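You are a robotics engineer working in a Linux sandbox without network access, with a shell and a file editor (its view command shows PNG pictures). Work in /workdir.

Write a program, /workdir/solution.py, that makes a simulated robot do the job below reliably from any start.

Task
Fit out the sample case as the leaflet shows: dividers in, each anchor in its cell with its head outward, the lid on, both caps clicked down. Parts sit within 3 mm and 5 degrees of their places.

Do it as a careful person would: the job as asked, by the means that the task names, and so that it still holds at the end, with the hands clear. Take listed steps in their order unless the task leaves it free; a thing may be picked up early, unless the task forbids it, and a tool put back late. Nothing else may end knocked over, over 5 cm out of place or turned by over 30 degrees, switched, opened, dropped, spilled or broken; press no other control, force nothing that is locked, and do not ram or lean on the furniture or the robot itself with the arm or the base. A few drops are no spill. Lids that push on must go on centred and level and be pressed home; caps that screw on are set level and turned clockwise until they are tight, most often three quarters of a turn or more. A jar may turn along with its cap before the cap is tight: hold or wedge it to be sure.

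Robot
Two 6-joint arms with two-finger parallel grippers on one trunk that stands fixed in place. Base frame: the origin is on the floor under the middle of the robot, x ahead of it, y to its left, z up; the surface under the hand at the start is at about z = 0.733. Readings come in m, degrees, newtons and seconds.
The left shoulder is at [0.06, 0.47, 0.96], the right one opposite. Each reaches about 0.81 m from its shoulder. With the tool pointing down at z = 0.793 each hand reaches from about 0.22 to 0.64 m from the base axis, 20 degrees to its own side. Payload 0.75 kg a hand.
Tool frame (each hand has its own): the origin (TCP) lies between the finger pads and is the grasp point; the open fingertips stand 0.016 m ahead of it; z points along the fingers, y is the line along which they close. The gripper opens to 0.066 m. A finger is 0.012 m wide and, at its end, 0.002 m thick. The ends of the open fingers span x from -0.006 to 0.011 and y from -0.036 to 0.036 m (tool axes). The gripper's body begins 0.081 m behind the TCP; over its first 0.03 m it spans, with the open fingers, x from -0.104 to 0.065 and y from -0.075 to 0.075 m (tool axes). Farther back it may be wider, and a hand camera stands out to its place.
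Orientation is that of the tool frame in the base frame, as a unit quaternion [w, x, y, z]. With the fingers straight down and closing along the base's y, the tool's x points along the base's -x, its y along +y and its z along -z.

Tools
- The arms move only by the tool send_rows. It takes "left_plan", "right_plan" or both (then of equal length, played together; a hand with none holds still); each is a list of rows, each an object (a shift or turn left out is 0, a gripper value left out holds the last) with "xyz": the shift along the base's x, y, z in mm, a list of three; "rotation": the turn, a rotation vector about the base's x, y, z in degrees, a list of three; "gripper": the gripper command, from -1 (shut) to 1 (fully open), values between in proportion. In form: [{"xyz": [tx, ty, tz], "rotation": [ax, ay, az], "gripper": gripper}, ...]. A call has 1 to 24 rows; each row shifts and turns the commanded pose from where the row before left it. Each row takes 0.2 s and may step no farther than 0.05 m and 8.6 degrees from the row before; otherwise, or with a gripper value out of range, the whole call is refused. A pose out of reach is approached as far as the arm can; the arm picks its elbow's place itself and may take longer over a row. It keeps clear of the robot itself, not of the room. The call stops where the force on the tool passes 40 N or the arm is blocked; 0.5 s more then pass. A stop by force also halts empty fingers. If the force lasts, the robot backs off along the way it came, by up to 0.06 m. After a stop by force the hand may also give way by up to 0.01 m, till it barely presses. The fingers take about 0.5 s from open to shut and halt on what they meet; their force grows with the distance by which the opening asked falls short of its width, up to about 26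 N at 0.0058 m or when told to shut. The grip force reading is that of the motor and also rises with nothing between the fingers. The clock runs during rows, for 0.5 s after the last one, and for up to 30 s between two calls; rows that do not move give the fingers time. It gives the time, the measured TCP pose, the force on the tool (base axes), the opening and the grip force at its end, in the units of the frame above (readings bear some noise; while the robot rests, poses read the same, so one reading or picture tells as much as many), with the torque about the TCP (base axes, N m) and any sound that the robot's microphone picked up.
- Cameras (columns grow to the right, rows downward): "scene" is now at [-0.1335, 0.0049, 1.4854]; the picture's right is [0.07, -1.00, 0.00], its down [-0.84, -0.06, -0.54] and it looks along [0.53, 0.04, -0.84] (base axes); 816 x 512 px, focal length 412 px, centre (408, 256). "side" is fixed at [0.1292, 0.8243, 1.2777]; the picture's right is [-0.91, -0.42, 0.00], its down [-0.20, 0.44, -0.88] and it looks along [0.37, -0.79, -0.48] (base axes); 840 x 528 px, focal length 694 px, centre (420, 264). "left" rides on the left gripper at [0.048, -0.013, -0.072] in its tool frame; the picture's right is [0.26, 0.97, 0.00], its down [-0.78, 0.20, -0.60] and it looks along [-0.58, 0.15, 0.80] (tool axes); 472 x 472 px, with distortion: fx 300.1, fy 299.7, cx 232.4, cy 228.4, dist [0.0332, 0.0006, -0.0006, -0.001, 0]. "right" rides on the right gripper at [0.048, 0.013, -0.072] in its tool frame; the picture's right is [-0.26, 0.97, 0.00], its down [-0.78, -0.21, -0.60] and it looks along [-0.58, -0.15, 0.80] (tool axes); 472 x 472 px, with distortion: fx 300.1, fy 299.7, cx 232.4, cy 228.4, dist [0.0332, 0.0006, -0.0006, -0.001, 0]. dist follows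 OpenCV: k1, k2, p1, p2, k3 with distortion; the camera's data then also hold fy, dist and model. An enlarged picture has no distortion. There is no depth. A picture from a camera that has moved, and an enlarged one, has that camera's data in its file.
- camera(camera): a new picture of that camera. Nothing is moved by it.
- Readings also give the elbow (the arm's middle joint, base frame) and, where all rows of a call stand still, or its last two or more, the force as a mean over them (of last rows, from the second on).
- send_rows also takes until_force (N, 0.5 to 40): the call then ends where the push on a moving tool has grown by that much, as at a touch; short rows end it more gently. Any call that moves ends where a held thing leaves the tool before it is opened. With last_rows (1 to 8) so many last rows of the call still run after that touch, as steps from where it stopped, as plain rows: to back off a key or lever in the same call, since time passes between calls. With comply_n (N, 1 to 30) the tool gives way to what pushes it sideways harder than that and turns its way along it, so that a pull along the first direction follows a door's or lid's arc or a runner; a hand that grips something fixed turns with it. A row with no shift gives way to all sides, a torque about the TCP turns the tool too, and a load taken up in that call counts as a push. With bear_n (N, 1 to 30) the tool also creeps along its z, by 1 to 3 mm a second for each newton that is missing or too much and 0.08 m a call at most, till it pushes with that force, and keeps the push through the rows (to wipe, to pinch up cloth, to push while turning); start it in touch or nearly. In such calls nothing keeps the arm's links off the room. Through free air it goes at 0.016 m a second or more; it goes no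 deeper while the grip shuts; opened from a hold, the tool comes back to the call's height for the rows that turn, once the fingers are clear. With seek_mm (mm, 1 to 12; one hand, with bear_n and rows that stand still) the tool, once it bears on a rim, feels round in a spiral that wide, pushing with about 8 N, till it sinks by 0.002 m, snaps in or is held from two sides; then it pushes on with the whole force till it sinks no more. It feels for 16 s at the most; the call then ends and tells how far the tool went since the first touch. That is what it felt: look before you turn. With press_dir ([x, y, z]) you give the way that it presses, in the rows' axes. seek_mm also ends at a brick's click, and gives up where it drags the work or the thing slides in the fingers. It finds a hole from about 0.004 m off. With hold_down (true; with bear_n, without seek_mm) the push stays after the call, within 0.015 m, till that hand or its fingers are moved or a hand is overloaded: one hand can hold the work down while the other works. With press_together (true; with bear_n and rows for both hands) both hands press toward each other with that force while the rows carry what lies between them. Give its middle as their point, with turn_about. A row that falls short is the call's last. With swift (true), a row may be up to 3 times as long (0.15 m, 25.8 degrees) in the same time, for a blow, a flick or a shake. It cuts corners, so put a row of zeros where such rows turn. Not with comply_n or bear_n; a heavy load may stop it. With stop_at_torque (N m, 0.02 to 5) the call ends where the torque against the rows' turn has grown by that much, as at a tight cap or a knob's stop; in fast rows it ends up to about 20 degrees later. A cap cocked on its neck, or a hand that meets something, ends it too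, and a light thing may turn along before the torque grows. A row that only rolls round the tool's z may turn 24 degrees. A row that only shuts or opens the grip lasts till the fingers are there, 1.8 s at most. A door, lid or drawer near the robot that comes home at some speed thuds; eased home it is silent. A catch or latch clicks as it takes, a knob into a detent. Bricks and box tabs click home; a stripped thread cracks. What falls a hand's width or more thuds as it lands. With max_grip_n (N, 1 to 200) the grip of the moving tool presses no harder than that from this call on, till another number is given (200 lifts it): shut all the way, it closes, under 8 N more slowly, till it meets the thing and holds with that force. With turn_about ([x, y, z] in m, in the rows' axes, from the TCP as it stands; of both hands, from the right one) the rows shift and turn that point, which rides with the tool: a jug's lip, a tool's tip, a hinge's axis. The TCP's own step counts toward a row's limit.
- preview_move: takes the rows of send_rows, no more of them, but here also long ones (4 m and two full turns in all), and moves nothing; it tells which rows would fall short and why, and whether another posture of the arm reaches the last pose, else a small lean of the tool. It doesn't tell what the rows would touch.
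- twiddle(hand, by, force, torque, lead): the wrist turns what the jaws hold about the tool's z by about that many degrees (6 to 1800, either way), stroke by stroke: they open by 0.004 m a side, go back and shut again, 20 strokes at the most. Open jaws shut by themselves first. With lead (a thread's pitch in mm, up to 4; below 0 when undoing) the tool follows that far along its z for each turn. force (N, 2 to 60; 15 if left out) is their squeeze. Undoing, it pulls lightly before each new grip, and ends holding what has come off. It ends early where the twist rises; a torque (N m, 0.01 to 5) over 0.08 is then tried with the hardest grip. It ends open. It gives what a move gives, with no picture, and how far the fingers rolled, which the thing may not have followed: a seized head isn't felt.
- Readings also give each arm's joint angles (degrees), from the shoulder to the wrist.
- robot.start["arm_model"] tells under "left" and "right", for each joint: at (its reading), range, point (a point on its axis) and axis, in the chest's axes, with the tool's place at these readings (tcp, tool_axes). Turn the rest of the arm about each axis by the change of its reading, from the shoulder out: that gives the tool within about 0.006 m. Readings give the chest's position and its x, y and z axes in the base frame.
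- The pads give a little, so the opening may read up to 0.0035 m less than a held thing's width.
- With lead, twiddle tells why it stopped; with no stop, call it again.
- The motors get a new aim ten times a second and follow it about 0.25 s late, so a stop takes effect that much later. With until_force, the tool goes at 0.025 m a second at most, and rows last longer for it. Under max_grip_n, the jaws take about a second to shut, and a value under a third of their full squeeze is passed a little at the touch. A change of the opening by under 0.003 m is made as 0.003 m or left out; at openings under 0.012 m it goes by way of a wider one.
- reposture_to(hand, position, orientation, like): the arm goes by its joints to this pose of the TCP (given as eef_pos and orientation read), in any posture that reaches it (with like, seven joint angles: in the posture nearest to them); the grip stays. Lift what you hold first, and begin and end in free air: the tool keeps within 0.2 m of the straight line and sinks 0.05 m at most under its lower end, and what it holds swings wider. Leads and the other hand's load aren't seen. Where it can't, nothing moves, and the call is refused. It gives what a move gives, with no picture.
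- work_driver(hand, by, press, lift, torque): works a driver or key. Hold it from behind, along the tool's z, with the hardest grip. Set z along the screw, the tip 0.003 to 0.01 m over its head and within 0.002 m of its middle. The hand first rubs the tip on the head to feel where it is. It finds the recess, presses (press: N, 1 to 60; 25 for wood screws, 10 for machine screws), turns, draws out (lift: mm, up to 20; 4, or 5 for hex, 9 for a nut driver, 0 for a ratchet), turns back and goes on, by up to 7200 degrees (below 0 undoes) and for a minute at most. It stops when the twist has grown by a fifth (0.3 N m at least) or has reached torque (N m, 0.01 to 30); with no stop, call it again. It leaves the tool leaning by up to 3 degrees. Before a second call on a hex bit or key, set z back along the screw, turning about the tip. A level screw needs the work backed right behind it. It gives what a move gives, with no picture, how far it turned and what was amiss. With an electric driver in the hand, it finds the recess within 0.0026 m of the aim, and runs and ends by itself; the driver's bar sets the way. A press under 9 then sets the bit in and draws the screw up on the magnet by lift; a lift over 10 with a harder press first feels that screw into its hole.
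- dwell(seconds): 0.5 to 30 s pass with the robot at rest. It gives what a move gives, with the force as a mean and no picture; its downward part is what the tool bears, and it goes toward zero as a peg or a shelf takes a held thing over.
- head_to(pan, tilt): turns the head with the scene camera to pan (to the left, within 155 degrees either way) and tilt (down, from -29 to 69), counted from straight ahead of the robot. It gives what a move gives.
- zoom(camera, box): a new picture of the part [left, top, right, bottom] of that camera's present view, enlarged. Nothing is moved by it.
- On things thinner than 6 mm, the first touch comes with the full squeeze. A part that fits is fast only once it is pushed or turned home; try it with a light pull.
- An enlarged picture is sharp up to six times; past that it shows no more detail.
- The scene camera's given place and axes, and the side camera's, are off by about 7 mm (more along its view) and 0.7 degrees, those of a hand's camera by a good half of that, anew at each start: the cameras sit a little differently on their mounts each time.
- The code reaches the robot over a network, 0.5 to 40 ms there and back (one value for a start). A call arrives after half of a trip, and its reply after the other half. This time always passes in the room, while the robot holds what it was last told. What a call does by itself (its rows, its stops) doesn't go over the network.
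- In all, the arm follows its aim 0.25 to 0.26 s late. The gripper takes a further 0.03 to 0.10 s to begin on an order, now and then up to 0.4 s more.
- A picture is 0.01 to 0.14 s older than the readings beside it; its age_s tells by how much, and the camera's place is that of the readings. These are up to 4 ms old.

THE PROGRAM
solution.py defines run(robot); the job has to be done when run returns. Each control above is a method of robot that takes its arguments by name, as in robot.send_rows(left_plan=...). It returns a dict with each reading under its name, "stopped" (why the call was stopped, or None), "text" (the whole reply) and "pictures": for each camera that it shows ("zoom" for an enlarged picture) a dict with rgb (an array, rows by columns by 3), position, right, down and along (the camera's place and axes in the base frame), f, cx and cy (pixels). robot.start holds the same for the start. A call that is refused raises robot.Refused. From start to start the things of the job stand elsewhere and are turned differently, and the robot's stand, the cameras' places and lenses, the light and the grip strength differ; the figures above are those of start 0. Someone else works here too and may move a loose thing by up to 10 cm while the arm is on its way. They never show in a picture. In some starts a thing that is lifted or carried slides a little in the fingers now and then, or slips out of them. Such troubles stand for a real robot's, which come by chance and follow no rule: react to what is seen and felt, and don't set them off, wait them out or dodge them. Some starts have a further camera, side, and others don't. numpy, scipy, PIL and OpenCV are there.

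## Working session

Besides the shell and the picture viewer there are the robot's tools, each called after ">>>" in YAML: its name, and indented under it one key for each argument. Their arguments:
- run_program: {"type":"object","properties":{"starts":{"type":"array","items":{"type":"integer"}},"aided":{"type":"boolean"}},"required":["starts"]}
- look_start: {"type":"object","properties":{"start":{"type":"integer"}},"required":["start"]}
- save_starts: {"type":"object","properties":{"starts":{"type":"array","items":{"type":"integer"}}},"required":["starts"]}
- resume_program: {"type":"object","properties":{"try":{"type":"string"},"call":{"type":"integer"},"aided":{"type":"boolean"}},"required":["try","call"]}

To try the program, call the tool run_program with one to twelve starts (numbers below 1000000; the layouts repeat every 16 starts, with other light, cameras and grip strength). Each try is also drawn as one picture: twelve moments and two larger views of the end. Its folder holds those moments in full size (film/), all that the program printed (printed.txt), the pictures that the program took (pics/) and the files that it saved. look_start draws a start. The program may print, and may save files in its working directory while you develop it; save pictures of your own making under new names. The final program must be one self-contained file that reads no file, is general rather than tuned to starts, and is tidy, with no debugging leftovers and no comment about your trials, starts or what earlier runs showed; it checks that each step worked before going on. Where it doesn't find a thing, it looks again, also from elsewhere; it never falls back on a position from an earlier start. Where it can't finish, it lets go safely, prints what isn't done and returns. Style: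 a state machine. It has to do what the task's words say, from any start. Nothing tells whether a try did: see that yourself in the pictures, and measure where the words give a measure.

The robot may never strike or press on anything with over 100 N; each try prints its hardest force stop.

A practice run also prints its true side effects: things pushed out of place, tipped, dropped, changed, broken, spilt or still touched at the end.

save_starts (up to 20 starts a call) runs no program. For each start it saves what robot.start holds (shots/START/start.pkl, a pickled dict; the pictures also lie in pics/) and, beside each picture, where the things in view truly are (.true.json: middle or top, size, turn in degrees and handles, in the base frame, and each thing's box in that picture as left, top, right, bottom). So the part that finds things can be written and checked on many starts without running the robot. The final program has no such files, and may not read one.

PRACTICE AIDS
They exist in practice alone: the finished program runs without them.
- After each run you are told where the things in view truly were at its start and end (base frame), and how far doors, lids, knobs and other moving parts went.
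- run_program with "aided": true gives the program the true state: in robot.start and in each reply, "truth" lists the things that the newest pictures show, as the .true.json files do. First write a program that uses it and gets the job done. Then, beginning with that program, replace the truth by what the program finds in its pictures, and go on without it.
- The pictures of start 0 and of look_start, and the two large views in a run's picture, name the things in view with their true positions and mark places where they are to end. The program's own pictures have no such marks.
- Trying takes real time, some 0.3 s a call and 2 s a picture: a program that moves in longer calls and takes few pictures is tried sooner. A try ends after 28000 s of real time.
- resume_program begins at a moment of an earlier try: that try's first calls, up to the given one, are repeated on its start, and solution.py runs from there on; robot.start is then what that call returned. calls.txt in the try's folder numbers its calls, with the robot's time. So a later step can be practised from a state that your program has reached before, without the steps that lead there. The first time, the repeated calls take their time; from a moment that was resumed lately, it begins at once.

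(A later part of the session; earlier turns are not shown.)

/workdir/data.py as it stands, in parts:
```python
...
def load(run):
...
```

```bash
cd /workdir && cat src/90_job.py src/88_work.py
```

```text
# ------------------------------------------------------------------------------------------------ job

TRIES = 8  # for each step with each part
TOLERANCE = 3.0  # how far a part may end from its place
CENTRED = 2.0  # how far an anchor may lie from the middle of its cell without being rolled back

# Poses for the left hand, mirrored for the right one: x, y, z, the camera's side and the lean in degrees.
CALIBRATION_VIEWS = [(480, 380, 150, 90, 20), (380, 200, 140, 180, 10), (400, 120, 140, -120, 10)]
SEARCH_VIEWS = [(330, 400, 150, 0, 0), (330, 240, 150, 0, 0), (330, 70, 150, 0, 0), (480, 150, 170, 100, 20),
                (520, 380, 190, 180, 15), (450, 330, 190, -90, 10)]


def hand_poses(arm, views):
    return [shift(x, arm.sign * y, z) @ downward(arm.sign * yaw * DEG, lean * DEG) for x, y, z, yaw, lean in views]


class Stuck(Exception):
    """A step has been tried too often."""


class Job:
    """The state machine. Each state is a method that does its step and gives the next state, or None at the end."""

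    def __init__(self, robot):
        self.link = Link(robot)
        self.arms = [Arm(self.link, side) for side in ("left", "right")]
        self.bench = Bench(self.link, self.arms)
        self.planner = Planner(self.bench)
        self.worker = Worker(self.bench, self.planner)
        self.part, self.tries, self.clicked = self.bench.case, collections.Counter(), set()
        self.checked = {}  # the anchors' offsets, as last seen without the lid

    def run(self):
        state = self.get_ready
        while state:
            try:
                state = state()
            except Setback as setback:
                print(f"Setback: {setback}.")
                state = self.recover
            except Stuck as stuck:
                print(f"Giving up: {stuck}.")
                state = self.give_up

    def attempt(self, step, limit=TRIES):
        self.tries[step, self.part] += 1
        if self.tries[step, self.part] > limit:
            raise Stuck(f"could not {step} the {self.part.name}")

    @contextlib.contextmanager
    def listening(self):
        """Notes whether the cap at hand clicks home meanwhile, and stays there."""
        clicks = self.link.clicks
        try:
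            yield
        finally:
            if isinstance(self.part, Cap) and self.link.clicks > clicks:
                self.clicked.add(self.part)

    def held(self):
        return [arm.held for arm in self.arms if arm.held]

    def undone(self):
        return [part for part in self.bench.kit
                if not (part in self.clicked if isinstance(part, Cap) else part.seated())]

    def to_do(self):
        """What can still be done, in order. Once a cap has clicked, the lid stays on; a cap that balks comes last."""
        return sorted((part for part in self.undone() if isinstance(part, Cap) or not self.clicked),
                      key=lambda part: self.tries["click down", part] // 2)

    def offsets(self):
        """How far the anchors lie from their places. What shows through the lid counts only if several have moved."""
        seen = {anchor: anchor.off_centre() for anchor in self.bench.anchors if anchor.seated()}
        shifted = [anchor for anchor in seen if norm(seen[anchor] - self.checked.get(anchor, 0)) > 2]
        return self.checked if self.bench.lid.in_case() and len(shifted) < 2 else seen

    def strays(self, limit):
        """The anchors that lie farther than that from their places. With each try, less is asked of one."""
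        def worth_a_try(along, across, tries):
            asked = np.clip(CENTRED + tries / 5, limit, TOLERANCE)
            return tries < TRIES and max(-along, abs(across)) > 1.5 and np.hypot(along, across) > asked

        return [anchor for anchor, offset in self.offsets().items()
                if worth_a_try(*offset, self.tries["centre", anchor])]

    def get_ready(self):
        for arm in self.arms:
            arm.go(arm.park_pose(), gap=FULL_GAP)
        return self.survey

    def survey(self):
        for arm in self.arms:
            self.worker.park(arm)
        self.bench.survey()
        if not all(arm.calibrated for arm in self.arms):
            return self.calibrate
        unseen = [part for part in (self.bench.case, *self.bench.kit) if not part.known() and not isinstance(part, Cap)]
        if unseen and not (self.bench.case.found and self.tries["find", unseen[0]]):
            self.part = unseen[0]
            return self.search
        return self.place_case

    def calibrate(self):
        """Shows each hand's camera the table from a few poses, which tells how the arm truly moves."""
        self.attempt("show the hands' cameras", 4)
        for arm in (arm for arm in self.arms if not arm.calibrated):
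            views = []
            for pose in hand_poses(arm, CALIBRATION_VIEWS[::-1]):
                self.worker.travel(arm, pose, 30)
                views.append(arm.view())
            arm.find_camera(views)
            for pose in hand_poses(arm, CALIBRATION_VIEWS + SEARCH_VIEWS[3:]):
                self.worker.travel(arm, pose)
                with contextlib.suppress(Setback):
                    self.bench.look(arm)
                arm.calibrated = len(arm.calibration.sightings) >= len(CALIBRATION_VIEWS)
                if arm.calibrated:
                    break
            else:
                raise Setback(f"the {arm.side} camera does not see what it should")
        return self.survey

    def search(self):
        """Looks for a part with the hands' cameras, into the corners that the head's camera can't see.

        After a search in vain, a little less of the part has to show.
        """
        self.attempt("find", 4)
        if self.part.parent is self.bench.case and self.bench.case.found:
            self.worker.inspect()
        for arm in self.planner.free_arms():
            for pose in hand_poses(arm, SEARCH_VIEWS):
                if not self.part.known():
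                    self.worker.travel(arm, pose, FULL_GAP)
                    self.bench.search(arm)
        if self.part.known():
            return self.place_case
        self.part.proof -= 0.07
        return self.survey

    def place_case(self):
        """Slides the case to where both arms reach all of it, after clearing its way."""
        if self.tries["slide", self.bench.case] >= TRIES or all(anchor.seated() for anchor in self.bench.anchors):
            return self.choose
        way, in_the_way = self.planner.case_way()
        if len(way) == 1:
            return self.choose
        in_the_way = list(dict.fromkeys(self.held() + in_the_way))
        self.part = in_the_way[0] if in_the_way else self.bench.case
        if in_the_way:
            self.attempt("set aside")
            self.worker.set_aside(self.planner.aside_plan(self.part, way))
            return self.place_case if len(in_the_way) > 1 else self.survey
        self.attempt("slide")
        self.worker.slide_case(self.planner.case_plan(way))
        return self.survey

    def choose(self):
        """Picks the next step of the leaflet, or what has to be put away for it."""
        if not self.to_do():
            return self.finish
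        self.part, lid = self.to_do()[0], self.bench.lid
        if lid.in_case() and not self.clicked and self.strays(TOLERANCE) and self.tries["put away", lid] < 2:
            self.part = self.strays(TOLERANCE)[0]
        covers = [part for part in (*self.bench.caps, lid) if part.in_case() and not isinstance(self.part, Cap)]
        spare = [part for part in self.held() + covers if part.known() and part is not self.part]
        if spare:
            self.part = spare[0]
            return self.put_away
        if not self.part.known():
            return self.search
        if isinstance(self.part, (Anchor, Lid)) and not self.held() and not lid.in_case():
            for part in filter(self.planner.beyond_reach, self.to_do()):
                if self.tries["rake in", part] < 4 and self.planner.rake_plan(part):
                    self.part = part
                    return self.rake_in
        if isinstance(self.part, Anchor) and not self.bench.label_seen:
            raise Setback("the case's label is not in sight")
        if self.part is lid and not lid.in_case() and not self.held():
            return self.check_anchors
        return self.click if self.part.seated() else self.fit_part

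    def put_away(self):
        self.attempt("put away", 4)
        self.worker.set_aside(self.planner.aside_plan(self.part, [self.bench.case.pose]))
        return self.choose

    def rake_in(self):
        """Sweeps a part that no hand reaches nearer with a long divider, which is then the next thing to seat."""
        self.attempt("rake in")
        self.worker.rake(*self.planner.rake_plan(self.part))
        self.part.found = False
        return self.survey

    def fit_part(self):
        """Puts a part into its seat, or else to a spot from which that can be done."""
        plan = self.planner.seat_plan(self.part)
        if plan and (plan.arm.plan or plan).final:
            self.attempt("seat")
            with self.listening():
                self.worker.seat(plan)
        else:
            self.attempt("set aside")
            self.worker.set_aside(self.planner.aside_plan(self.part, [self.bench.case.pose]))
        if self.part is self.bench.lid and self.part.seated():
            self.worker.inspect()
        return self.choose

    def check_anchors(self):
        """Looks at everything that the lid will cover."""
        self.worker.inspect()
        if self.undone()[0] is not self.bench.lid:
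            return self.survey
        self.checked = self.offsets()
        return self.centre_anchors if self.strays(CENTRED) else self.fit_part

    def centre_anchors(self):
        """Mends the greater part of each stray's offset; where rolling has not helped, pushing gets its turn."""
        for anchor in self.strays(CENTRED):
            self.part, (along, across) = anchor, anchor.off_centre()
            self.attempt("centre")
            if -along > (abs(across) if self.tries["centre", anchor] % 2 else 1.2):
                self.worker.push_outward(self.planner.touch_plan(anchor, anchor.touches(anchor.washer - 6, 8)))
            else:
                self.worker.roll_to_centre(self.planner.touch_plan(anchor, anchor.touches(anchor.waist, 3.5)))
        return self.choose

    def click(self):
        self.attempt("click down", 4)
        with self.listening():
            self.worker.click_down(self.planner.touch_plan(self.part, self.part.touches()))
        if self.part not in self.clicked:
            self.worker.inspect()
        return self.choose

    def finish(self):
        self.worker.inspect()
        for arm in self.arms:
            self.worker.park(arm)
        return self.report

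    def recover(self):
        self.attempt("get past the setbacks with", 2 * TRIES)
        for arm in self.arms:
            self.worker.withdraw(arm)
        return self.survey

    def give_up(self):
        for arm in self.arms:
            with contextlib.suppress(Setback):
                self.worker.withdraw(arm)
                if arm.held:
                    self.worker.put_down(arm)
                self.worker.park(arm)
        return self.report

    def report(self):
        faults = [part.name for part in self.undone()]
        faults += [f"{anchor.name} (off its place)" for anchor, offset in self.offsets().items()
                   if norm(offset) > TOLERANCE]
        print(f"Not done: {', '.join(faults)}." if faults else "The case is fitted out and closed.")


def run(robot):
    Job(robot).run()
# ------------------------------------------------------------------------------------------- handling

FINGERTIPS = np.array([[5.4, -10, FINGERTIP], [5.4, 10, FINGERTIP]])
ROLLING_RATIO = 1.7  # the way of a fingertip on an anchor's sleeve for each mm that the anchor rolls


class Worker:
    """Carries out plans, and looks before and after each step."""

    def __init__(self, bench, planner):
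        self.bench, self.planner, self.arms = bench, planner, bench.arms

    def park(self, arm):
        if norm(difference(arm.park_pose(), arm.hand.pose)[:3]) > 70:
            arm.go(*self.planner.route(arm, arm.park_pose()), gap=None if arm.held else FULL_GAP, pace=32)

    def travel(self, arm, goal, gap=None, land=True):
        """Takes a hand through free air to a pose, or only to above it, with the other arm out of the way."""
        for other in self.arms:
            if other is not arm:
                self.park(other)
        goal = arm.within_reach(goal)
        up, *across = self.planner.route(arm, goal)
        arm.go(up)
        arm.go(*across, *[goal] * land, gap=gap)

    def inspect(self):
        arm, pose = self.planner.viewpoint()
        self.travel(arm, pose, FULL_GAP)
        self.bench.inspect(closely=True)

    def line_up(self, arm, part, goal, points, tolerance):
        """Looks and moves by turns until points of the hand's frame are where goal() wants them."""
        for attempt in range(7):
            self.bench.look(arm, part)
            if arm.is_at(goal(), points(), np.array(tolerance) * (1 + attempt / 8)):
                return
            if arm.chain.strain(goal()) > 1.5:
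                raise Setback(f"the {arm.side} arm can't take the pose for the {part.name}")
            arm.settle(goal(), points(), np.array(tolerance) * 0.8)
        raise Setback(f"the {arm.side} hand does not come to rest at the {part.name}")

    def close_in(self, plan, height, tolerance):
        """Lines an empty hand up at a height over its grasp."""
        self.line_up(plan.arm, plan.part, lambda: backed(plan.part.hand_at(plan.grasp), height),
                     lambda: FINGERTIPS, tolerance)

    def approach(self, plan):
        self.travel(plan.arm, backed(plan.part.hand_at(plan.grasp), 32), plan.grasp.gap)
        self.close_in(plan, 24, (2.5, 12))

    def grip(self, plan):
        arm, part = plan.arm, plan.part
        with self.planner.trying(plan):
            self.approach(plan)
            arm.settle(part.hand_at(plan.grasp), FINGERTIPS, (1.0, 0.8))
            self.close_in(plan, 0, (1.3, 1.0))
            if plan.final and not part.suits(arm.hand.pose):
                raise Setback(f"the {part.name} has rolled on")
            arm.set_gap(0)
            if not arm.feels(plan.grasp.width):
                raise Setback(f"the {arm.side} hand has not got hold of the {part.name}")

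    def carry(self, plan, height):
        """Takes a part, unless the hand has it already, and brings it to a height over its target."""
        if not plan.arm.held:
            self.grip(plan)
            plan.arm.hold(plan)
            plan.arm.rise(25)
        plan.arm.plan = plan
        self.travel(plan.arm, self.aim(plan, height), land=False)
        if not plan.arm.feels(plan.grasp.width):
            raise Setback(f"the {plan.part.name} has slipped out of the {plan.arm.side} hand")
        self.bench.look(plan.arm, plan.part)
        plan.arm.go(plan.arm.within_reach(self.aim(plan, height)), pace=16)

    def aim(self, plan, height):
        """The pose of the hand in which the part that it holds is at a height over its target."""
        target = self.bench.case.world() @ plan.target if plan.final else plan.target
        return raised(plan.part.hand_for(target, plan.arm.hand.pose, plan.final), height)

    def hover(self, plan, height, tolerance):
        arm, part = plan.arm, plan.part
        self.line_up(arm, part, lambda: self.aim(plan, height),
                     lambda: apply(inverse(arm.hand.pose) @ part.world(), part.ends()), tolerance)

    def miss(self, plan):
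        """How far the ends of a held part are from their places in its seat."""
        ends = plan.part.ends()
        return apply(plan.part.world(), ends) - apply(self.bench.case.world() @ plan.target, ends)

    def sink(self, plan, *heights):
        """Lowers the held part gently, and tells how far its higher end is then over its seat.

        A lid or cap that catches holds the hand back. A divider may swing in the fingers instead, which takes a look.
        """
        plan.arm.go(*[self.aim(plan, height) for height in heights], pace=2.5, free=False)
        if isinstance(plan.part, Divider) or self.miss(plan)[:, 2].mean() > heights[-1] + 1.2:
            self.bench.look(plan.arm, plan.part)
        return self.miss(plan)[:, 2].max()

    def thread(self, plan):
        """Lowers the held part into its grooves or onto its pins. Where it catches, it is lifted and tried again."""
        arm, entry, drop = plan.arm, plan.part.entry, plan.part.drop
        for _ in range(8):
            self.hover(plan, entry + 4, (1.3, 2.5))
            height = self.sink(plan, entry + 2, entry - 5 - drop / 5)
            if entry - 4 <= height < entry - 0.9:
                height = self.sink(plan, entry + drop / 2 - 10)
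            if height < entry - 4:
                if height > drop + 1.5 and self.sink(plan, drop - 1) > drop + 1.5:
                    arm.press(5, arm.hand.pose)
                    self.bench.look(arm, plan.part)
                if self.miss(plan)[:, 2].max() < 6.5:
                    return
            arm.go(raised(arm.hand.pose, 7), pace=4, free=False)
        raise Setback(f"the {plan.part.name} does not go in")

    def let_go(self, plan, gap):
        """Opens the hand, takes the part to lie at its target, and rises."""
        arm, part = plan.arm, plan.part
        arm.set_gap(gap)
        arm.plan, part.pose, part.parent = None, plan.target, self.bench.case if plan.final else None
        arm.rise(30)

    def set_aside(self, plan):
        self.carry(plan, 16)
        self.hover(plan, 12, (6, 10))
        plan.arm.go(self.aim(plan, -1), pace=5, free=False)
        self.let_go(plan, plan.grasp.gap)
        self.bench.look(plan.arm, plan.part)

    def seat(self, plan):
        arm, part = plan.arm, plan.part
        self.carry(plan, part.entry + 12)
        if isinstance(part, Anchor):
            self.hover(plan, part.entry + 6, (2, 12))
            if not part.suits(arm.hand.pose, LEEWAY):
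                raise Setback(f"the {part.name} lies askew in the {arm.side} hand")
            self.hover(plan, part.drop * (1 + abs(plan.grasp.pose[2, 0])), (0.9, 1.2))
        else:
            self.thread(plan)
        self.let_go(plan, arm.gap + part.slack)
        self.bench.look(arm, part)

    def rake(self, plan, way):
        """Takes a divider out of its seat and sweeps it along a way just over the table. The hand keeps it."""
        arm, steps = plan.arm, [plan._replace(target=pose, final=False) for pose in way]
        self.carry(plan, plan.part.entry + 12)
        self.travel(arm, self.aim(steps[0], 28))
        self.hover(steps[0], 24, (4, 4))
        for step in steps:
            arm.go(self.aim(step, 0), pace=4)
            self.bench.look(arm, plan.part)
        arm.go(self.aim(steps[-2], 0), pace=4)
        arm.rise(40)

    @contextlib.contextmanager
    def touching(self, plan, offset):
        """Poises the fingertips over an anchor, shifted by offset(), and afterwards lifts them so that it stays."""
        arm, anchor = plan.arm, plan.part

        def poised():
            joints = arm.chain.solve(shift(*offset()) @ anchor.hand_at(plan.grasp))
            return arm.chain.forward(arm.dipped(joints, -6))[0]

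        self.approach(plan)
        self.line_up(arm, anchor, poised, lambda: FINGERTIPS, (1.2, 1.2))
        yield
        arm.ease_off()
        arm.rise(20)
        self.bench.look(arm, anchor)

    def roll_to_centre(self, plan):
        """Rolls an anchor to the middle of its cell with the fingertips."""
        def way():
            return -self.bench.case.world()[:3, 1] * plan.part.off_centre()[1]

        with self.touching(plan, lambda: -way() * (ROLLING_RATIO - 1) / 2):
            for depth in (9.5, 2.5, 2.5):
                plan.arm.stroke(depth, way() * ROLLING_RATIO + unit(way()))
                self.bench.look(plan.arm, plan.part)
                if norm(way()) < 1.6:
                    break

    def push_outward(self, plan):
        """Pushes an anchor along its cell by the washer, bit by bit, and harder while it does not yield."""
        arm, anchor = plan.arm, plan.part
        outward, length = unit(anchor.world()[:3, 0] * [1, 1, 0]), 3.5
        with self.touching(plan, lambda: -outward * 4):
            for count in range(9):
                before = anchor.off_centre()[0]
                arm.stroke(1 if count else 8, outward * length)
                self.bench.look(arm, anchor)
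                if anchor.off_centre()[0] > -1:
                    break
                if count > 1 and anchor.off_centre()[0] < before + 0.3:
                    length += 0.7
            arm.stroke(1, -outward * (length - 0.5))

    def click_down(self, plan):
        """Presses on a cap with the shut fingertips, harder each time, until it clicks or an anchor is jolted."""
        arm, cap, clicks = plan.arm, plan.part, plan.arm.link.clicks
        self.approach(plan)
        self.close_in(plan, 6, (1.2, 2))
        places = [anchor.off_centre() for anchor in self.bench.anchors]
        for force in (22, 29):
            arm.press(force, raised(cap.hand_at(plan.grasp), 1.3))
            if arm.link.clicks > clicks:
                break
            self.bench.inspect()
            if any(norm(anchor.off_centre() - place) > 2.5 for anchor, place in zip(self.bench.anchors, places)):
                break
        arm.rise(30)
        self.bench.look(arm, cap)

    def slide_case(self, plan):
        arm, case = plan.arm, plan.part
        self.grip(plan)
        hold, lag = inverse(case.world()) @ arm.hand.pose, np.zeros(6)
        for pose in plan.target[1:] + plan.target[-1:]:
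            aim, before = moved(pose, lag), arm.hand.pose
            arm.go(aim @ hold, pace=6, free=False)
            case.pose = flat(arm.hand.pose @ inverse(before) @ case.pose)
            self.bench.follow(case, self.bench.close_up(case.corners(35)))
            lag = difference(aim, case.pose)
            if np.abs(lag / spread(25, 25, 1, 1, 1, 8)).max() > 1:
                break
        arm.go(arm.hand.pose, free=False)
        arm.set_gap(plan.grasp.gap)
        arm.rise(45)
        self.bench.look(arm, case)

    def withdraw(self, arm):
        """Frees a hand after a setback and lifts it. It keeps what it holds, unless that is in its seat already."""
        plan = arm.plan
        if plan and not arm.feels(plan.grasp.width):
            plan.part.place(plan.part.world())
            plan.part.found, arm.plan = False, None
        elif plan and plan.final and np.all(np.abs(self.miss(plan)) < [4, 4, 6]):
            self.let_go(plan, arm.gap + plan.part.slack)
        if not arm.held and arm.pinches():
            arm.set_gap(arm.gap + 5)
        if arm.hand.pose[2, 3] < 90:
            arm.rise(35)
            arm.drive.gain = FIRST_GAIN

    def put_down(self, arm):
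        """Lays what a hand still holds on a free spot of the table, or else on what is right under it."""
        part = arm.held
        plan = next(self.planner.plans(part, self.planner.free_places(part, []), False), None)
        if plan:
            with contextlib.suppress(Setback):
                self.travel(arm, self.aim(plan, 16))
        with contextlib.suppress(Setback):
            for height in np.linspace(part.corners()[:, 2].min(), 0, 8):
                arm.settle(raised(arm.hand.pose, height - part.corners()[:, 2].min()), FINGERTIPS, (4, 2))
        self.let_go(arm.plan._replace(target=part.world(), final=False), arm.gap + 10)
```

```bash
cd /workdir && cat tmp/t82.py | head -40; ./py tmp/t82.py 069_start326 995 1102 2>&1 | cut -c1-200 | tail -120
```

```text
import pickle,sys,numpy as np
np.set_printoptions(precision=1,suppress=True,linewidth=220)
log=pickle.load(open(f'runs/{sys.argv[1]}/log.pkl','rb')); last={}
for i in range(int(sys.argv[2]),int(sys.argv[3])):
    o=log[i][2]; T={t['name']:t for t in o.get('truth') or []}
    ch=[]
    for n,t in T.items():
        if 'anchor' in n or 'case' in n:
            s=(tuple(np.round(np.array(t['centre'])*1000).astype(int).tolist()),t['yaw'],t.get('tilt'))
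            if n in last and last[n]!=s: ch.append((n.replace(' anchor','').replace('wooden sample ',''),)+s)
            last[n]=s
    if log[i][0]=='send_rows':
        side='left' if 'left_plan' in log[i][1] else 'right'
        print(i,side[0],len(log[i][1].get(side+'_plan',[])),np.array(o[side+'_eef_pos'])*1000,o[side+'_force'],o.get('heard'),{k:v for k,v in log[i][1].items() if 'plan' not in k},ch)
    elif ch: print(i,log[i][0],ch)
995 l 2 [ 283.2 -156.9  754. ] [7.4, -21.6, -0.1] None {} []
996 l 7 [ 281.8 -153.5  776.2] [-2.5, 5.2, -3.8] None {} []
997 l 6 [ 281.4 -153.2  845.2] [0.4, 0.4, -6.3] None {} []
998 l 16 [339.4 149.1 845.2] [7.3, -8.5, -4.2] None {} []
1002 l 6 [338.3 150.3 812.3] [1.8, -1.4, 4.2] None {} []
1006 l 5 [339.1 149.8 804.2] [-1.4, 2.7, 3.0] None {} []
1007 l 4 [338.7 150.3 803.4] [2.7, -0.3, 2.7] None {} []
1011 l 10 [338.1 149.8 792.5] [0.7, -1.6, 3.7] None {} []
1012 l 2 [338.2 149.8 792.6] [1.3, -0.5, -0.4] None {} []
1013 l 7 [337.8 149.  823. ] [-0.8, -0.6, -7.1] None {} []
1017 l 4 [337.4 149.4 822.9] [1.1, -0.2, -2.1] None {} []
1018 l 24 [335.4 149.4 828.4] [-4.5, 6.0, 1.4] None {} []
1019 l 24 [338.2 147.1 832.7] [-2.8, 4.7, 0.8] None {} []
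1026 l 8 [335.4 149.4 804.9] [-2.9, 5.0, 2.5] None {} []
1027 l 4 [337.9 146.3 808.6] [-1.1, 0.5, -6.8] None {} []
1031 l 13 [336.3 148.2 802.9] [0.9, -1.1, -6.4] snap {} []
1032 l 7 [336.5 148.3 834.1] [0.3, 1.8, -6.3] None {} []
1036 l 24 [310.2 361.6 948.6] [6.8, -4.9, 0.0] None {} []
1037 l 20 [ 289.1  518.2 1029.2] [1.1, -1.0, -4.9] None {} []
1038 r 4 [ 280.5 -527.8 1030.6] [-0.5, -1.1, -3.7] None {} []
1039 r 15 [ 424.7 -508.9  785.4] [2.0, -0.7, 2.9] None {} []
1042 r 5 [ 424.3 -510.2  777. ] [-7.1, 0.7, 2.9] None {} []
1045 r 8 [ 424.7 -510.4  752.3] [-6.1, 1.1, 3.4] None {} []
1046 r 4 [ 422.7 -510.   750.9] [-0.7, 1.3, 3.3] None {} []
1047 r 4 [ 424.2 -510.5  750.8] [-7.9, 1.3, 3.6] None {} []
1048 r 4 [ 422.7 -511.8  750. ] [3.1, 0.7, 2.2] None {} []
1051 r 4 [ 423.8 -510.   750.4] [-7.8, 2.1, 4.2] None {} []
1052 r 4 [ 425.3 -510.7  750.5] [0.5, 1.6, 3.7] None {} []
1053 r 4 [ 423.4 -512.1  750.1] [3.9, -1.9, 3.8] None {} []
1054 r 4 [ 424.3 -511.7  750. ] [-2.4, -0.5, 3.3] None {} []
1057 r 2 [ 423.8 -511.6  749.8] [-4.0, 0.8, 3.9] None {} []
1058 r 7 [ 424.7 -511.9  776.7] [-1.5, 0.2, -6.4] None {} []
1059 r 5 [ 426.  -511.3  823.1] [1.8, 0.3, -4.8] None {} []
1060 r 18 [356.3 -91.4 820.7] [-4.6, -8.0, 0.6] None {} []
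1064 r 4 [357.7 -92.2 812.8] [-6.2, -8.9, 2.2] None {} []
1068 r 5 [357.8 -90.7 804.5] [-6.1, -8.7, 2.4] None {} []
1069 r 4 [356.9 -90.9 803.9] [5.7, 8.1, -5.8] None {} []
1073 r 9 [356.2 -90.3 795.5] [2.3, 0.6, 4.3] None {} []
1074 r 2 [354.2 -93.4 792.1] [-3.8, -4.2, 2.3] None {} []
1075 r 7 [354.6 -93.3 822.2] [-1.0, -0.8, -5.7] None {} []
1079 r 4 [354.6 -93.1 822.2] [3.3, 4.0, -1.7] None {} []
1080 r 19 [361.  -89.4 835.4] [2.2, 3.5, -5.3] None {} []
1087 r 8 [360.  -90.7 808.5] [0.9, 3.0, 3.5] None {} []
1088 r 4 [360.5 -91.  807.6] [-1.9, -0.6, 0.8] None {} []
1092 r 12 [358.8 -93.9 803.5] [-3.4, -2.9, -2.4] snap {} [('gold countersunk', (273, 72, 743), 170.0, 87), ('gold stud', (305, 74, 744), 31.0, 86), ('gold dome', (341, 77, 743), 98.0, 86), ('gold hook
1093 r 7 [358.3 -95.2 833.3] [-0.4, 0.0, -5.1] None {} []
1097 r 21 [ 279.5 -530.4 1029.8] [-1.1, 1.2, -5.1] None {} []
1098 l 4 [ 288.9  518.4 1029.4] [0.0, 0.6, -0.3] None {} []
1099 l 19 [ 336.8  130.7 1018.3] [-5.4, 7.3, -3.4] None {} []
```

```bash
cd /workdir && ./py tmp/t82.py 069_start326 930 1102 2>&1 | grep -E "\('" | cut -c1-900; ./py - <<'E'
import pickle,numpy as np
np.set_printoptions(precision=2,suppress=True,linewidth=220)
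log=pickle.load(open('runs/069_start326/log.pkl','rb'))
for i in (1087,1088,1091,1092,1093):
    print(i,log[i][0],[ (np.round(r.get('xyz',0),1).tolist(),np.round(r.get('rotation',0),1).tolist()) for r in log[i][1].get('right_plan',[])])
    for t in log[i][2].get('truth') or []:
        if i in(1091,1092): print('   ',t['name'],t['centre'],t['yaw'],t.get('tilt'))
E
```

```text
1092 r 12 [358.8 -93.9 803.5] [-3.4, -2.9, -2.4] snap {} [('gold countersunk', (273, 72, 743), 170.0, 87), ('gold stud', (305, 74, 744), 31.0, 86), ('gold dome', (341, 77, 743), 98.0, 86), ('gold hook', (379, 83, 744), 7.0, 85), ('gold eye', (416, 87, 745), 166.0, 85), ('silver countersunk', (283, -36, 743), -101.0, 87), ('silver stud', (317, -34, 744), -48.0, 86), ('silver dome', (354, -31, 744), -115.0, 86), ('silver eye', (426, -25, 745), -78.0, 85)]
1087 send_rows [([-6.1, -3.9, -17.1], [-1.7, 1.2, 0.8]), ([1.4, -1.4, -5.1], [0.0, 0.1, -0.2]), ([-0.0, -0.5, -6.9], [-0.0, 0.1, 0.1]), ([-0.0, -0.5, -6.9], [-0.0, 0.1, 0.1]), ([-0.0, -0.3, -5.1], [-0.0, 0.1, 0.0]), ([-0.0, -0.1, -1.9], [-0.0, 0.0, 0.0]), (0, 0), (0, 0)]
1088 send_rows [([2.8, 3.7, 4.0], [0.6, -0.5, 0.1]), ([0.3, -0.2, -0.4], [-0.0, 0.1, -0.1]), (0, 0), (0, 0)]
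1091 zoom []
    wooden sample case [0.349, 0.024, 0.752] -85.0 0
    red cross divider [0.35, 0.024, 0.748] 5.0 0
    white long divider [0.295, 0.02, 0.748] -85.0 0
    white long divider [0.331, 0.023, 0.748] -85.0 0
    white long divider [0.368, 0.026, 0.748] -85.0 0
    white long divider [0.403, 0.029, 0.748] -85.0 0
    gold countersunk anchor [0.273, 0.073, 0.743] 80.0 87
    gold stud anchor [0.309, 0.075, 0.743] 94.0 86
    gold dome anchor [0.344, 0.078, 0.743] 96.0 86
    gold hook anchor [0.381, 0.082, 0.744] 5.0 85
    gold eye anchor [0.417, 0.086, 0.745] 122.0 85
    silver countersunk anchor [0.283, -0.036, 0.743] -85.0 87
    silver stud anchor [0.317, -0.034, 0.744] -35.0 86
    silver dome anchor [0.354, -0.031, 0.743] -86.0 86
    silver hook anchor [0.39, -0.028, 0.744] -175.0 85
    silver eye anchor [0.426, -0.025, 0.745] -58.0 85
1092 send_rows [([-4.5, -2.4, -5.0], [-0.6, 0.4, -0.1]), ([1.6, -1.5, -2.4], [0.1, -0.0, -0.4]), ([0.1, -0.2, -1.2], [0.0, -0.0, -0.1]), ([-4.5, -1.9, -6.4], [-0.8, 0.8, 0.1]), ([-2.6, -3.0, -6.3], [-0.7, 0.6, -0.0]), ([-2.7, -3.1, -6.3], [-0.7, 0.6, -0.0]), ([-2.7, -3.1, -6.2], [-0.7, 0.6, -0.0]), ([0.0, 0.0, 0.0], [0.0, 0.0, 0.0]), ([0.0, 0.0, 0.0], [0.0, 0.0, 0.0]), ([8.6, 9.9, 20.2], [2.3, -2.0, 0.4]), ([5.1, 5.7, 13.0], [1.4, -1.3, 0.1]), ([-0.3, 0.6, 4.8], [-0.2, 0.1, 0.3])]
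    wooden sample case [0.349, 0.024, 0.752] -85.0 0
    red cross divider [0.349, 0.024, 0.748] 5.0 0
    white long divider [0.295, 0.019, 0.748] -85.0 0
    white long divider [0.331, 0.023, 0.748] -85.0 0
    white long divider [0.367, 0.026, 0.748] -85.0 0
    white long divider [0.403, 0.029, 0.748] -85.0 0
    gold countersunk anchor [0.273, 0.072, 0.743] 170.0 87
    gold stud anchor [0.305, 0.074, 0.744] 31.0 86
    gold dome anchor [0.341, 0.077, 0.743] 98.0 86
    gold hook anchor [0.379, 0.083, 0.744] 7.0 85
    gold eye anchor [0.416, 0.087, 0.745] 166.0 85
    silver countersunk anchor [0.283, -0.036, 0.743] -101.0 87
    silver stud anchor [0.317, -0.034, 0.744] -48.0 86
    silver dome anchor [0.354, -0.031, 0.744] -115.0 86
    silver hook anchor [0.39, -0.028, 0.744] -175.0 85
    silver eye anchor [0.426, -0.025, 0.745] -78.0 85
1093 send_rows [([0.8, 0.2, 6.6], [0.1, -0.2, -0.3]), ([-0.2, -0.3, 7.6], [-0.0, -0.0, -0.0]), ([-0.2, -0.4, 9.3], [-0.0, -0.0, -0.0]), ([-0.2, -0.3, 7.6], [-0.0, -0.0, -0.0]), ([-0.1, -0.1, 2.9], [-0.0, -0.0, -0.0]), (0, 0), (0, 0)]
```

```bash
cd /workdir && cat src/60_arm.py
```

```text
# ----------------------------------------------------------------------------------------------- arms

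PINCH = shift(5.4, 0, FINGERTIP)  # the point between the fingertips, in the tool's frame
MAX_CORRECTION = spread(2.5, 2.5, 2.5, 0.8, 0.8, 0.8)  # how far a hand may be from where its calibration puts it
FIRST_GAIN = 0.9  # the share of a miss that is made up for while the commanded pose is known only roughly


class Setback(Exception):
    """A step has not worked out."""


class Link:
    """The robot's controls, its latest readings, and how many caps it has heard click home and not pop off."""

    def __init__(self, robot):
        self.robot, self.readings, self.clicks = robot, robot.start, 0

    def act(self, control, **arguments):
        try:
            self.readings = getattr(self.robot, control)(**arguments)
        except self.robot.Refused as refusal:
            raise Setback(f"{control} was refused: {refusal}") from refusal
        heard = str(self.readings.get("heard"))
        self.clicks += heard.count("snap") + heard.count("click") - heard.count("pop")
        return self.readings

    def picture(self, camera, part=None):
        """A picture without distortion of a camera's whole view, or of a part of it."""
        height, width = self.robot.start["pictures"][camera]["rgb"].shape[:2]
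        return self.robot.zoom(camera=camera, box=part or [0, 0, width, height])["pictures"]["zoom"]


class Drive:
    """Takes an arm's joints to given angles in spite of their sag and friction."""

    FRICTION = np.array([0.23, 0.71, 0.41, 0.07, 0.06, 0.30]) * DEG
    STIFFNESS = np.array([43, 265, 227, 10, 37, 10]) * 1000  # N mm per radian

    def __init__(self, link, side):
        self.link, self.side, self.chain = link, side, Chain(link.robot.start, side)
        self.command, self.gain = self.command_for(self.joints()), FIRST_GAIN

    def reading(self, name):
        return np.array(self.link.readings[f"{self.side}_{name}"])

    def pose(self):
        return pose_of(self.reading("eef_pos") * 1000,
                       Rotation.from_quat(np.roll(self.reading("orientation"), -1)).as_matrix())

    def joints(self):
        return self.chain.refine(self.pose(), self.reading("joint angles")[JOINTS] * DEG)

    def command_for(self, joints, heading=0.0):
        """The pose to ask for so that the joints, coming along with the given signs, stop at these angles."""
        pose, rates = self.chain.forward(joints)
        hand = WRIST_BEHIND * np.cross(rates[3:].T, pose[:3, 2])[:, 2] / 300
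        wrist = rates[2] / 300 - hand
        sag = [0, 0.833 * wrist[1] - 0.342 * wrist[2] + 0.103 * hand[1] - 0.175,
               0.601 * wrist[2] + 0.442 * hand[2] + 0.06, 0.74 * hand[3], 0, 0]
        return self.chain.forward(joints + np.array(sag) * DEG + heading * self.FRICTION)[0]

    def rows_to(self, command):
        step, self.command = difference(command, self.command), command
        count = int(max(norm(step[:3]) / 48, norm(step[3:]) / (8.4 * DEG))) + 1
        return [{"xyz": (step[:3] / count).tolist(), "rotation": (step[3:] / count / DEG).tolist()}
                for _ in range(count)]

    def rows_along(self, path):
        reached, heading, rows = self.joints(), np.zeros(6), []
        for joints in path:
            moving = np.abs(joints - reached) > 0.03 * DEG
            heading, reached = np.where(moving, np.sign(joints - reached), heading), np.where(moving, joints, reached)
            rows += self.rows_to(self.command_for(joints, heading))
        return rows

    def send(self, rows, **options):
        """Plays the rows. Where they end early, the commanded pose is known only roughly afterwards."""
        for first in range(0, len(rows), 24):
            reply = self.link.act("send_rows", **{f"{self.side}_plan": rows[first:first + 24]}, **options)
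            reason = reply["stopped"] or ("out of reach" if "out of reach" in reply["text"] else None)
            if reason:
                self.command, self.gain = self.pose(), FIRST_GAIN
                raise Setback(f"the {self.side} arm stopped: {reason}")

    def trim(self, wanted):
        """Learns from the miss at the end of a move through free air."""
        miss = difference(self.pose(), self.chain.forward(wanted)[0])
        limit = spread(16, 16, 16, 3, 3, 3) * self.gain ** 2
        self.command = moved(self.command, np.clip(miss * self.gain, -limit, limit))
        self.gain = max(0.25, self.gain * 0.7)


class Arm:
    """An arm with its hand and camera, steered in the table's frame."""

    def __init__(self, link, side):
        self.link, self.side, self.sign = link, side, 1 if side == "left" else -1
        self.drive = Drive(link, side)
        self.calibration, self.correction = Calibration(self.drive.chain), np.zeros(6)
        self.hand, self.forearm = Body("hand", palm_shape()), Body("forearm", forearm_shape())
        self.fingers = [Body("finger", finger_shape(k, UNKNOWN, 1.0), parent=self.hand) for k in (-1, 1)]
        self.bodies = [self.hand, self.forearm] + self.fingers
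        picture = link.picture(side)
        self.camera = Camera(side, picture, inverse(self.drive.pose()) @ given_pose(picture), self.hand)
        self.plan, self.grip, self.calibrated = None, Frame(PINCH, self.hand), False
        self.update()

    @property
    def chain(self):
        return self.calibration.chain

    @property
    def gap(self):
        return float(self.drive.reading("finger_gap")) * 1000

    @property
    def held(self):
        return self.plan.part if self.plan else None

    def feels(self, width):
        """Whether the shut fingers have stopped on something that wide."""
        return max(0.8, width - 4.5) < self.gap < width + 2

    def pinches(self):
        return self.gap > 0.8 and self.drive.reading("finger_force") > 5

    def update(self):
        self.hand.pose = moved(self.chain.forward(self.drive.joints())[0], self.correction)
        for k, finger in zip((-1, 1), self.fingers):
            finger.pose = shift(y=k * self.gap / 2)
        wrist = wrist_of(self.hand.pose)
        back = unit(self.drive.reading("elbow") * 1000 - USUAL_TABLE_HEIGHT * UP - wrist)
        self.forearm.pose = shift(*wrist) @ turn(z=bearing(back)) @ turn(y=-np.arcsin(back[2]))

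    def seen_at(self, covariance):
        """Takes over the hand's pose as just fitted, as far as the joints' readings allow.

        With a covariance, in the hand's axes, the pose is trusted enough to learn from it.
        """
        joints, axes = self.drive.joints(), block_diag(self.hand.pose[:3, :3], self.hand.pose[:3, :3])
        if covariance is not None:
            self.calibration.learn(joints, self.hand.pose, axes @ covariance @ axes.T)
        miss, grip = difference(self.hand.pose, self.chain.forward(joints)[0]), self.grip.world()
        self.correction = miss / max(1, np.abs(miss / MAX_CORRECTION).max())
        self.update()
        self.grip.place(grip, self.hand)

    def view(self, points=None):
        """The whole view of the hand's camera, or a close-up of some points."""
        part = None if points is None else self.camera.box_around(points)
        return View(self.camera, self.link.picture(self.side, part))

    def as_read(self, pose):
        """Where in the base frame the robot takes a hand to be that is truly at a pose."""
        return self.drive.chain.forward(self.chain.solve(pose))[0]

    def within_reach(self, pose):
        """The pose, drawn toward the shoulder if the arm would have to stretch out for it."""
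        inward = unit((self.chain.shoulder - wrist_of(pose)) * [1, 1, 0])
        return shift(*inward * max(0, self.chain.stretch(pose) - 594)) @ pose

    def path(self, goals, pace, start=None):
        """Joint angles, one set for each row, on straight lines through the goals, slowing down at each."""
        path = [self.drive.joints() if start is None else self.chain.solve(start)]
        for goal in (moved(goal, -self.correction) for goal in goals):
            first, last = path[-1], self.chain.solve(goal)
            origin = self.chain.forward(first)[0]
            way = difference(goal, origin)
            count = int(max(norm(way[:3]) / pace, max(norm(way[3:]), abs(last - first)[5]) / (5.5 * DEG))) + 2
            for share in (1 - np.cos(np.pi * np.arange(1, count) / count)) / 2:
                joints = first + (last - first) * share
                pose = pose_of(origin[:3, 3] + way[:3] * share, self.chain.forward(joints)[0][:3, :3])
                path.append(self.chain.solve(pose) if self.chain.stretch(pose) < 595 else joints)
            path.append(last)
        return np.clip(path[1:], -MAX_JOINT_ANGLE, MAX_JOINT_ANGLE)

    def level_stops(self, start, end, depth=2):
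        """Waypoints between two poses, with which a leaning hand does not tip its load as it turns."""
        axes = self.chain.forward((self.chain.solve(start) + self.chain.solve(end)) / 2)[0][:3, :3]
        tip = np.cross(axes @ unit(start[2, :3] + end[2, :3]), UP)
        middle = self.within_reach(pose_of((start + end)[:3, 3] / 2, rotation(unit(tip) * np.arcsin(norm(tip))) @ axes))
        if not depth or norm(tip) < 0.1 or self.chain.strain(middle) > 1.5:
            return []
        return [*self.level_stops(start, middle, depth - 1), middle, *self.level_stops(middle, end, depth - 1)]

    def go(self, *goals, gap=None, pace=28, free=True):
        """Moves the hand through the goals, by about pace mm a row. free tells that it will touch nothing."""
        path = self.path(goals, pace)
        rows = self.drive.rows_along(path) + [{}, {}]
        if gap is not None:
            rows[0]["gripper"] = 2 * gap / FULL_GAP - 1
        self.play(rows)
        if free:
            self.drive.trim(path[-1])

    def is_at(self, goal, points, tolerance):
        """Whether points of the hand's frame are within the tolerance (level, upright) of their places at the goal."""
        miss = apply(self.hand.pose, points) - apply(goal, points)
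        return np.linalg.norm(miss[:, :2], axis=1).max() < tolerance[0] and np.abs(miss[:, 2]).max() < tolerance[1]

    def settle(self, goal, points, tolerance):
        """Goes to a goal nearby, with a few more tries if the readings show a miss."""
        for _ in range(4):
            self.go(goal, pace=6)
            if self.is_at(goal, points, tolerance):
                return
        if not self.is_at(goal, [PINCH[:3, 3]], np.add(tolerance, 5)):
            raise Setback(f"the {self.side} hand is held back")

    def press(self, force, touch):
        """Goes down to a pose in which the hand just touches, presses briefly by about force N, and comes back."""
        start, path = self.drive.joints(), self.path([touch], 2.5)
        pose, rates = self.drive.chain.forward(path[-1])
        give = force * rates.T @ np.r_[-UP, np.cross(pose[:3, :3] @ PINCH[:3, 3], -UP)] / Drive.STIFFNESS
        rows = self.drive.rows_along(path)
        for share, heading in [(0.25, 1), (0.5, 1), (0.75, 1), (1, 1), (1, 1), (1, 1), (0.5, 0), (0, 0)]:
            rows += self.drive.rows_to(self.drive.command_for(path[-1] + give * share, heading * np.sign(give)))
        self.play(rows + self.drive.rows_to(self.drive.command_for(start)))

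    def dipped(self, joints, depth):
        """The joint angles after the shoulder alone has lowered the hand by that much."""
        return joints - np.eye(6)[1] * depth / self.chain.forward(joints)[1][2, 1]

    def stroke(self, depth, way):
        """Dips the fingertips and sweeps them along a short level way.

        The shoulder alone dips and the wrist alone sweeps, so the other joints' friction does not spoil the way.
        """
        start = self.drive.joints()
        pose, rates = self.chain.forward(start)
        sweep = np.r_[0, 0, 0, np.linalg.solve(rates[3:, 3:], np.cross(pose[:3, 2], way) / (WRIST_BEHIND + FINGERTIP))]
        down = self.dipped(start, depth)
        self.play(self.drive.rows_along([*np.linspace(start, down, 5), down, *np.linspace(down, down + sweep, 6)]))

    def ease_off(self):
        """Lifts the fingertips slowly off what they have stroked."""
        pressing, clear = (self.dipped(self.drive.joints(), depth) for depth in (2, -7))
        self.play(self.drive.rows_along([pressing, *np.linspace(pressing, clear, 17)]) + [{}, {}])

    def hold(self, plan):
        """From now on the part, as the fingers have centred it, moves with the hand by way of a grip that may slide."""
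        part = plan.part
        self.plan, self.grip.pose = plan, PINCH
        part.pose, part.parent = inverse(part.hand_at(plan.grasp) @ PINCH) @ part.world(), self.grip

    def rise(self, height):
        goal = self.within_reach((raised if self.held else backed)(self.hand.pose, height))
        self.go(goal, pace=8, free=False)
        shortfall = goal[2, 3] - self.hand.pose[2, 3]
        if shortfall > (height - 3 if self.held else height / 2):
            raise Setback(f"the {self.side} hand does not come free")
        if abs(shortfall) > 4:
            self.drive.gain = FIRST_GAIN

    def set_gap(self, gap):
        self.play([{"gripper": min(2 * gap / FULL_GAP - 1, 1)}, {}])

    def play(self, rows, **options):
        try:
            self.drive.send(rows, **options)
        finally:
            self.update()

    def park_pose(self):
        """Out of the way, with the camera looking across the table between the open fingers."""
        return shift(290, self.sign * 520, 300) @ downward(self.sign * 108 * DEG)

    def find_camera(self, views):
        """Measures where the camera sits on the hand, from how it sees the fingers before different backgrounds."""
        fingers = [Body("finger", finger_shape(k, BLACK), shift(y=k * self.gap / 2), self.hand) for k in (-1, 1)]
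        given, results = self.camera.pose, []
        for offset in sorted(itertools.product((0, -11, 11, -22, 22), (0, -11, 11, -22, 22), (0, -14, 14)), key=norm):
            self.camera.pose = given @ shift(*offset)
            Fit(views, fingers, fingers, {self.camera: spread(8, 8, 8)}, 12)
            fit = Fit(views, fingers, fingers, {self.camera: spread(3, 3, 3, 0.17, 0.17, 0.17)}, 4)
            results.append((fit.share(), self.camera.pose))
            if fit.share() > 0.65:
                break
        share, self.camera.pose = max(results, key=first)
        if share < 0.25:
            self.camera.pose = given
            raise Setback(f"the {self.side} camera does not see the fingers")
```

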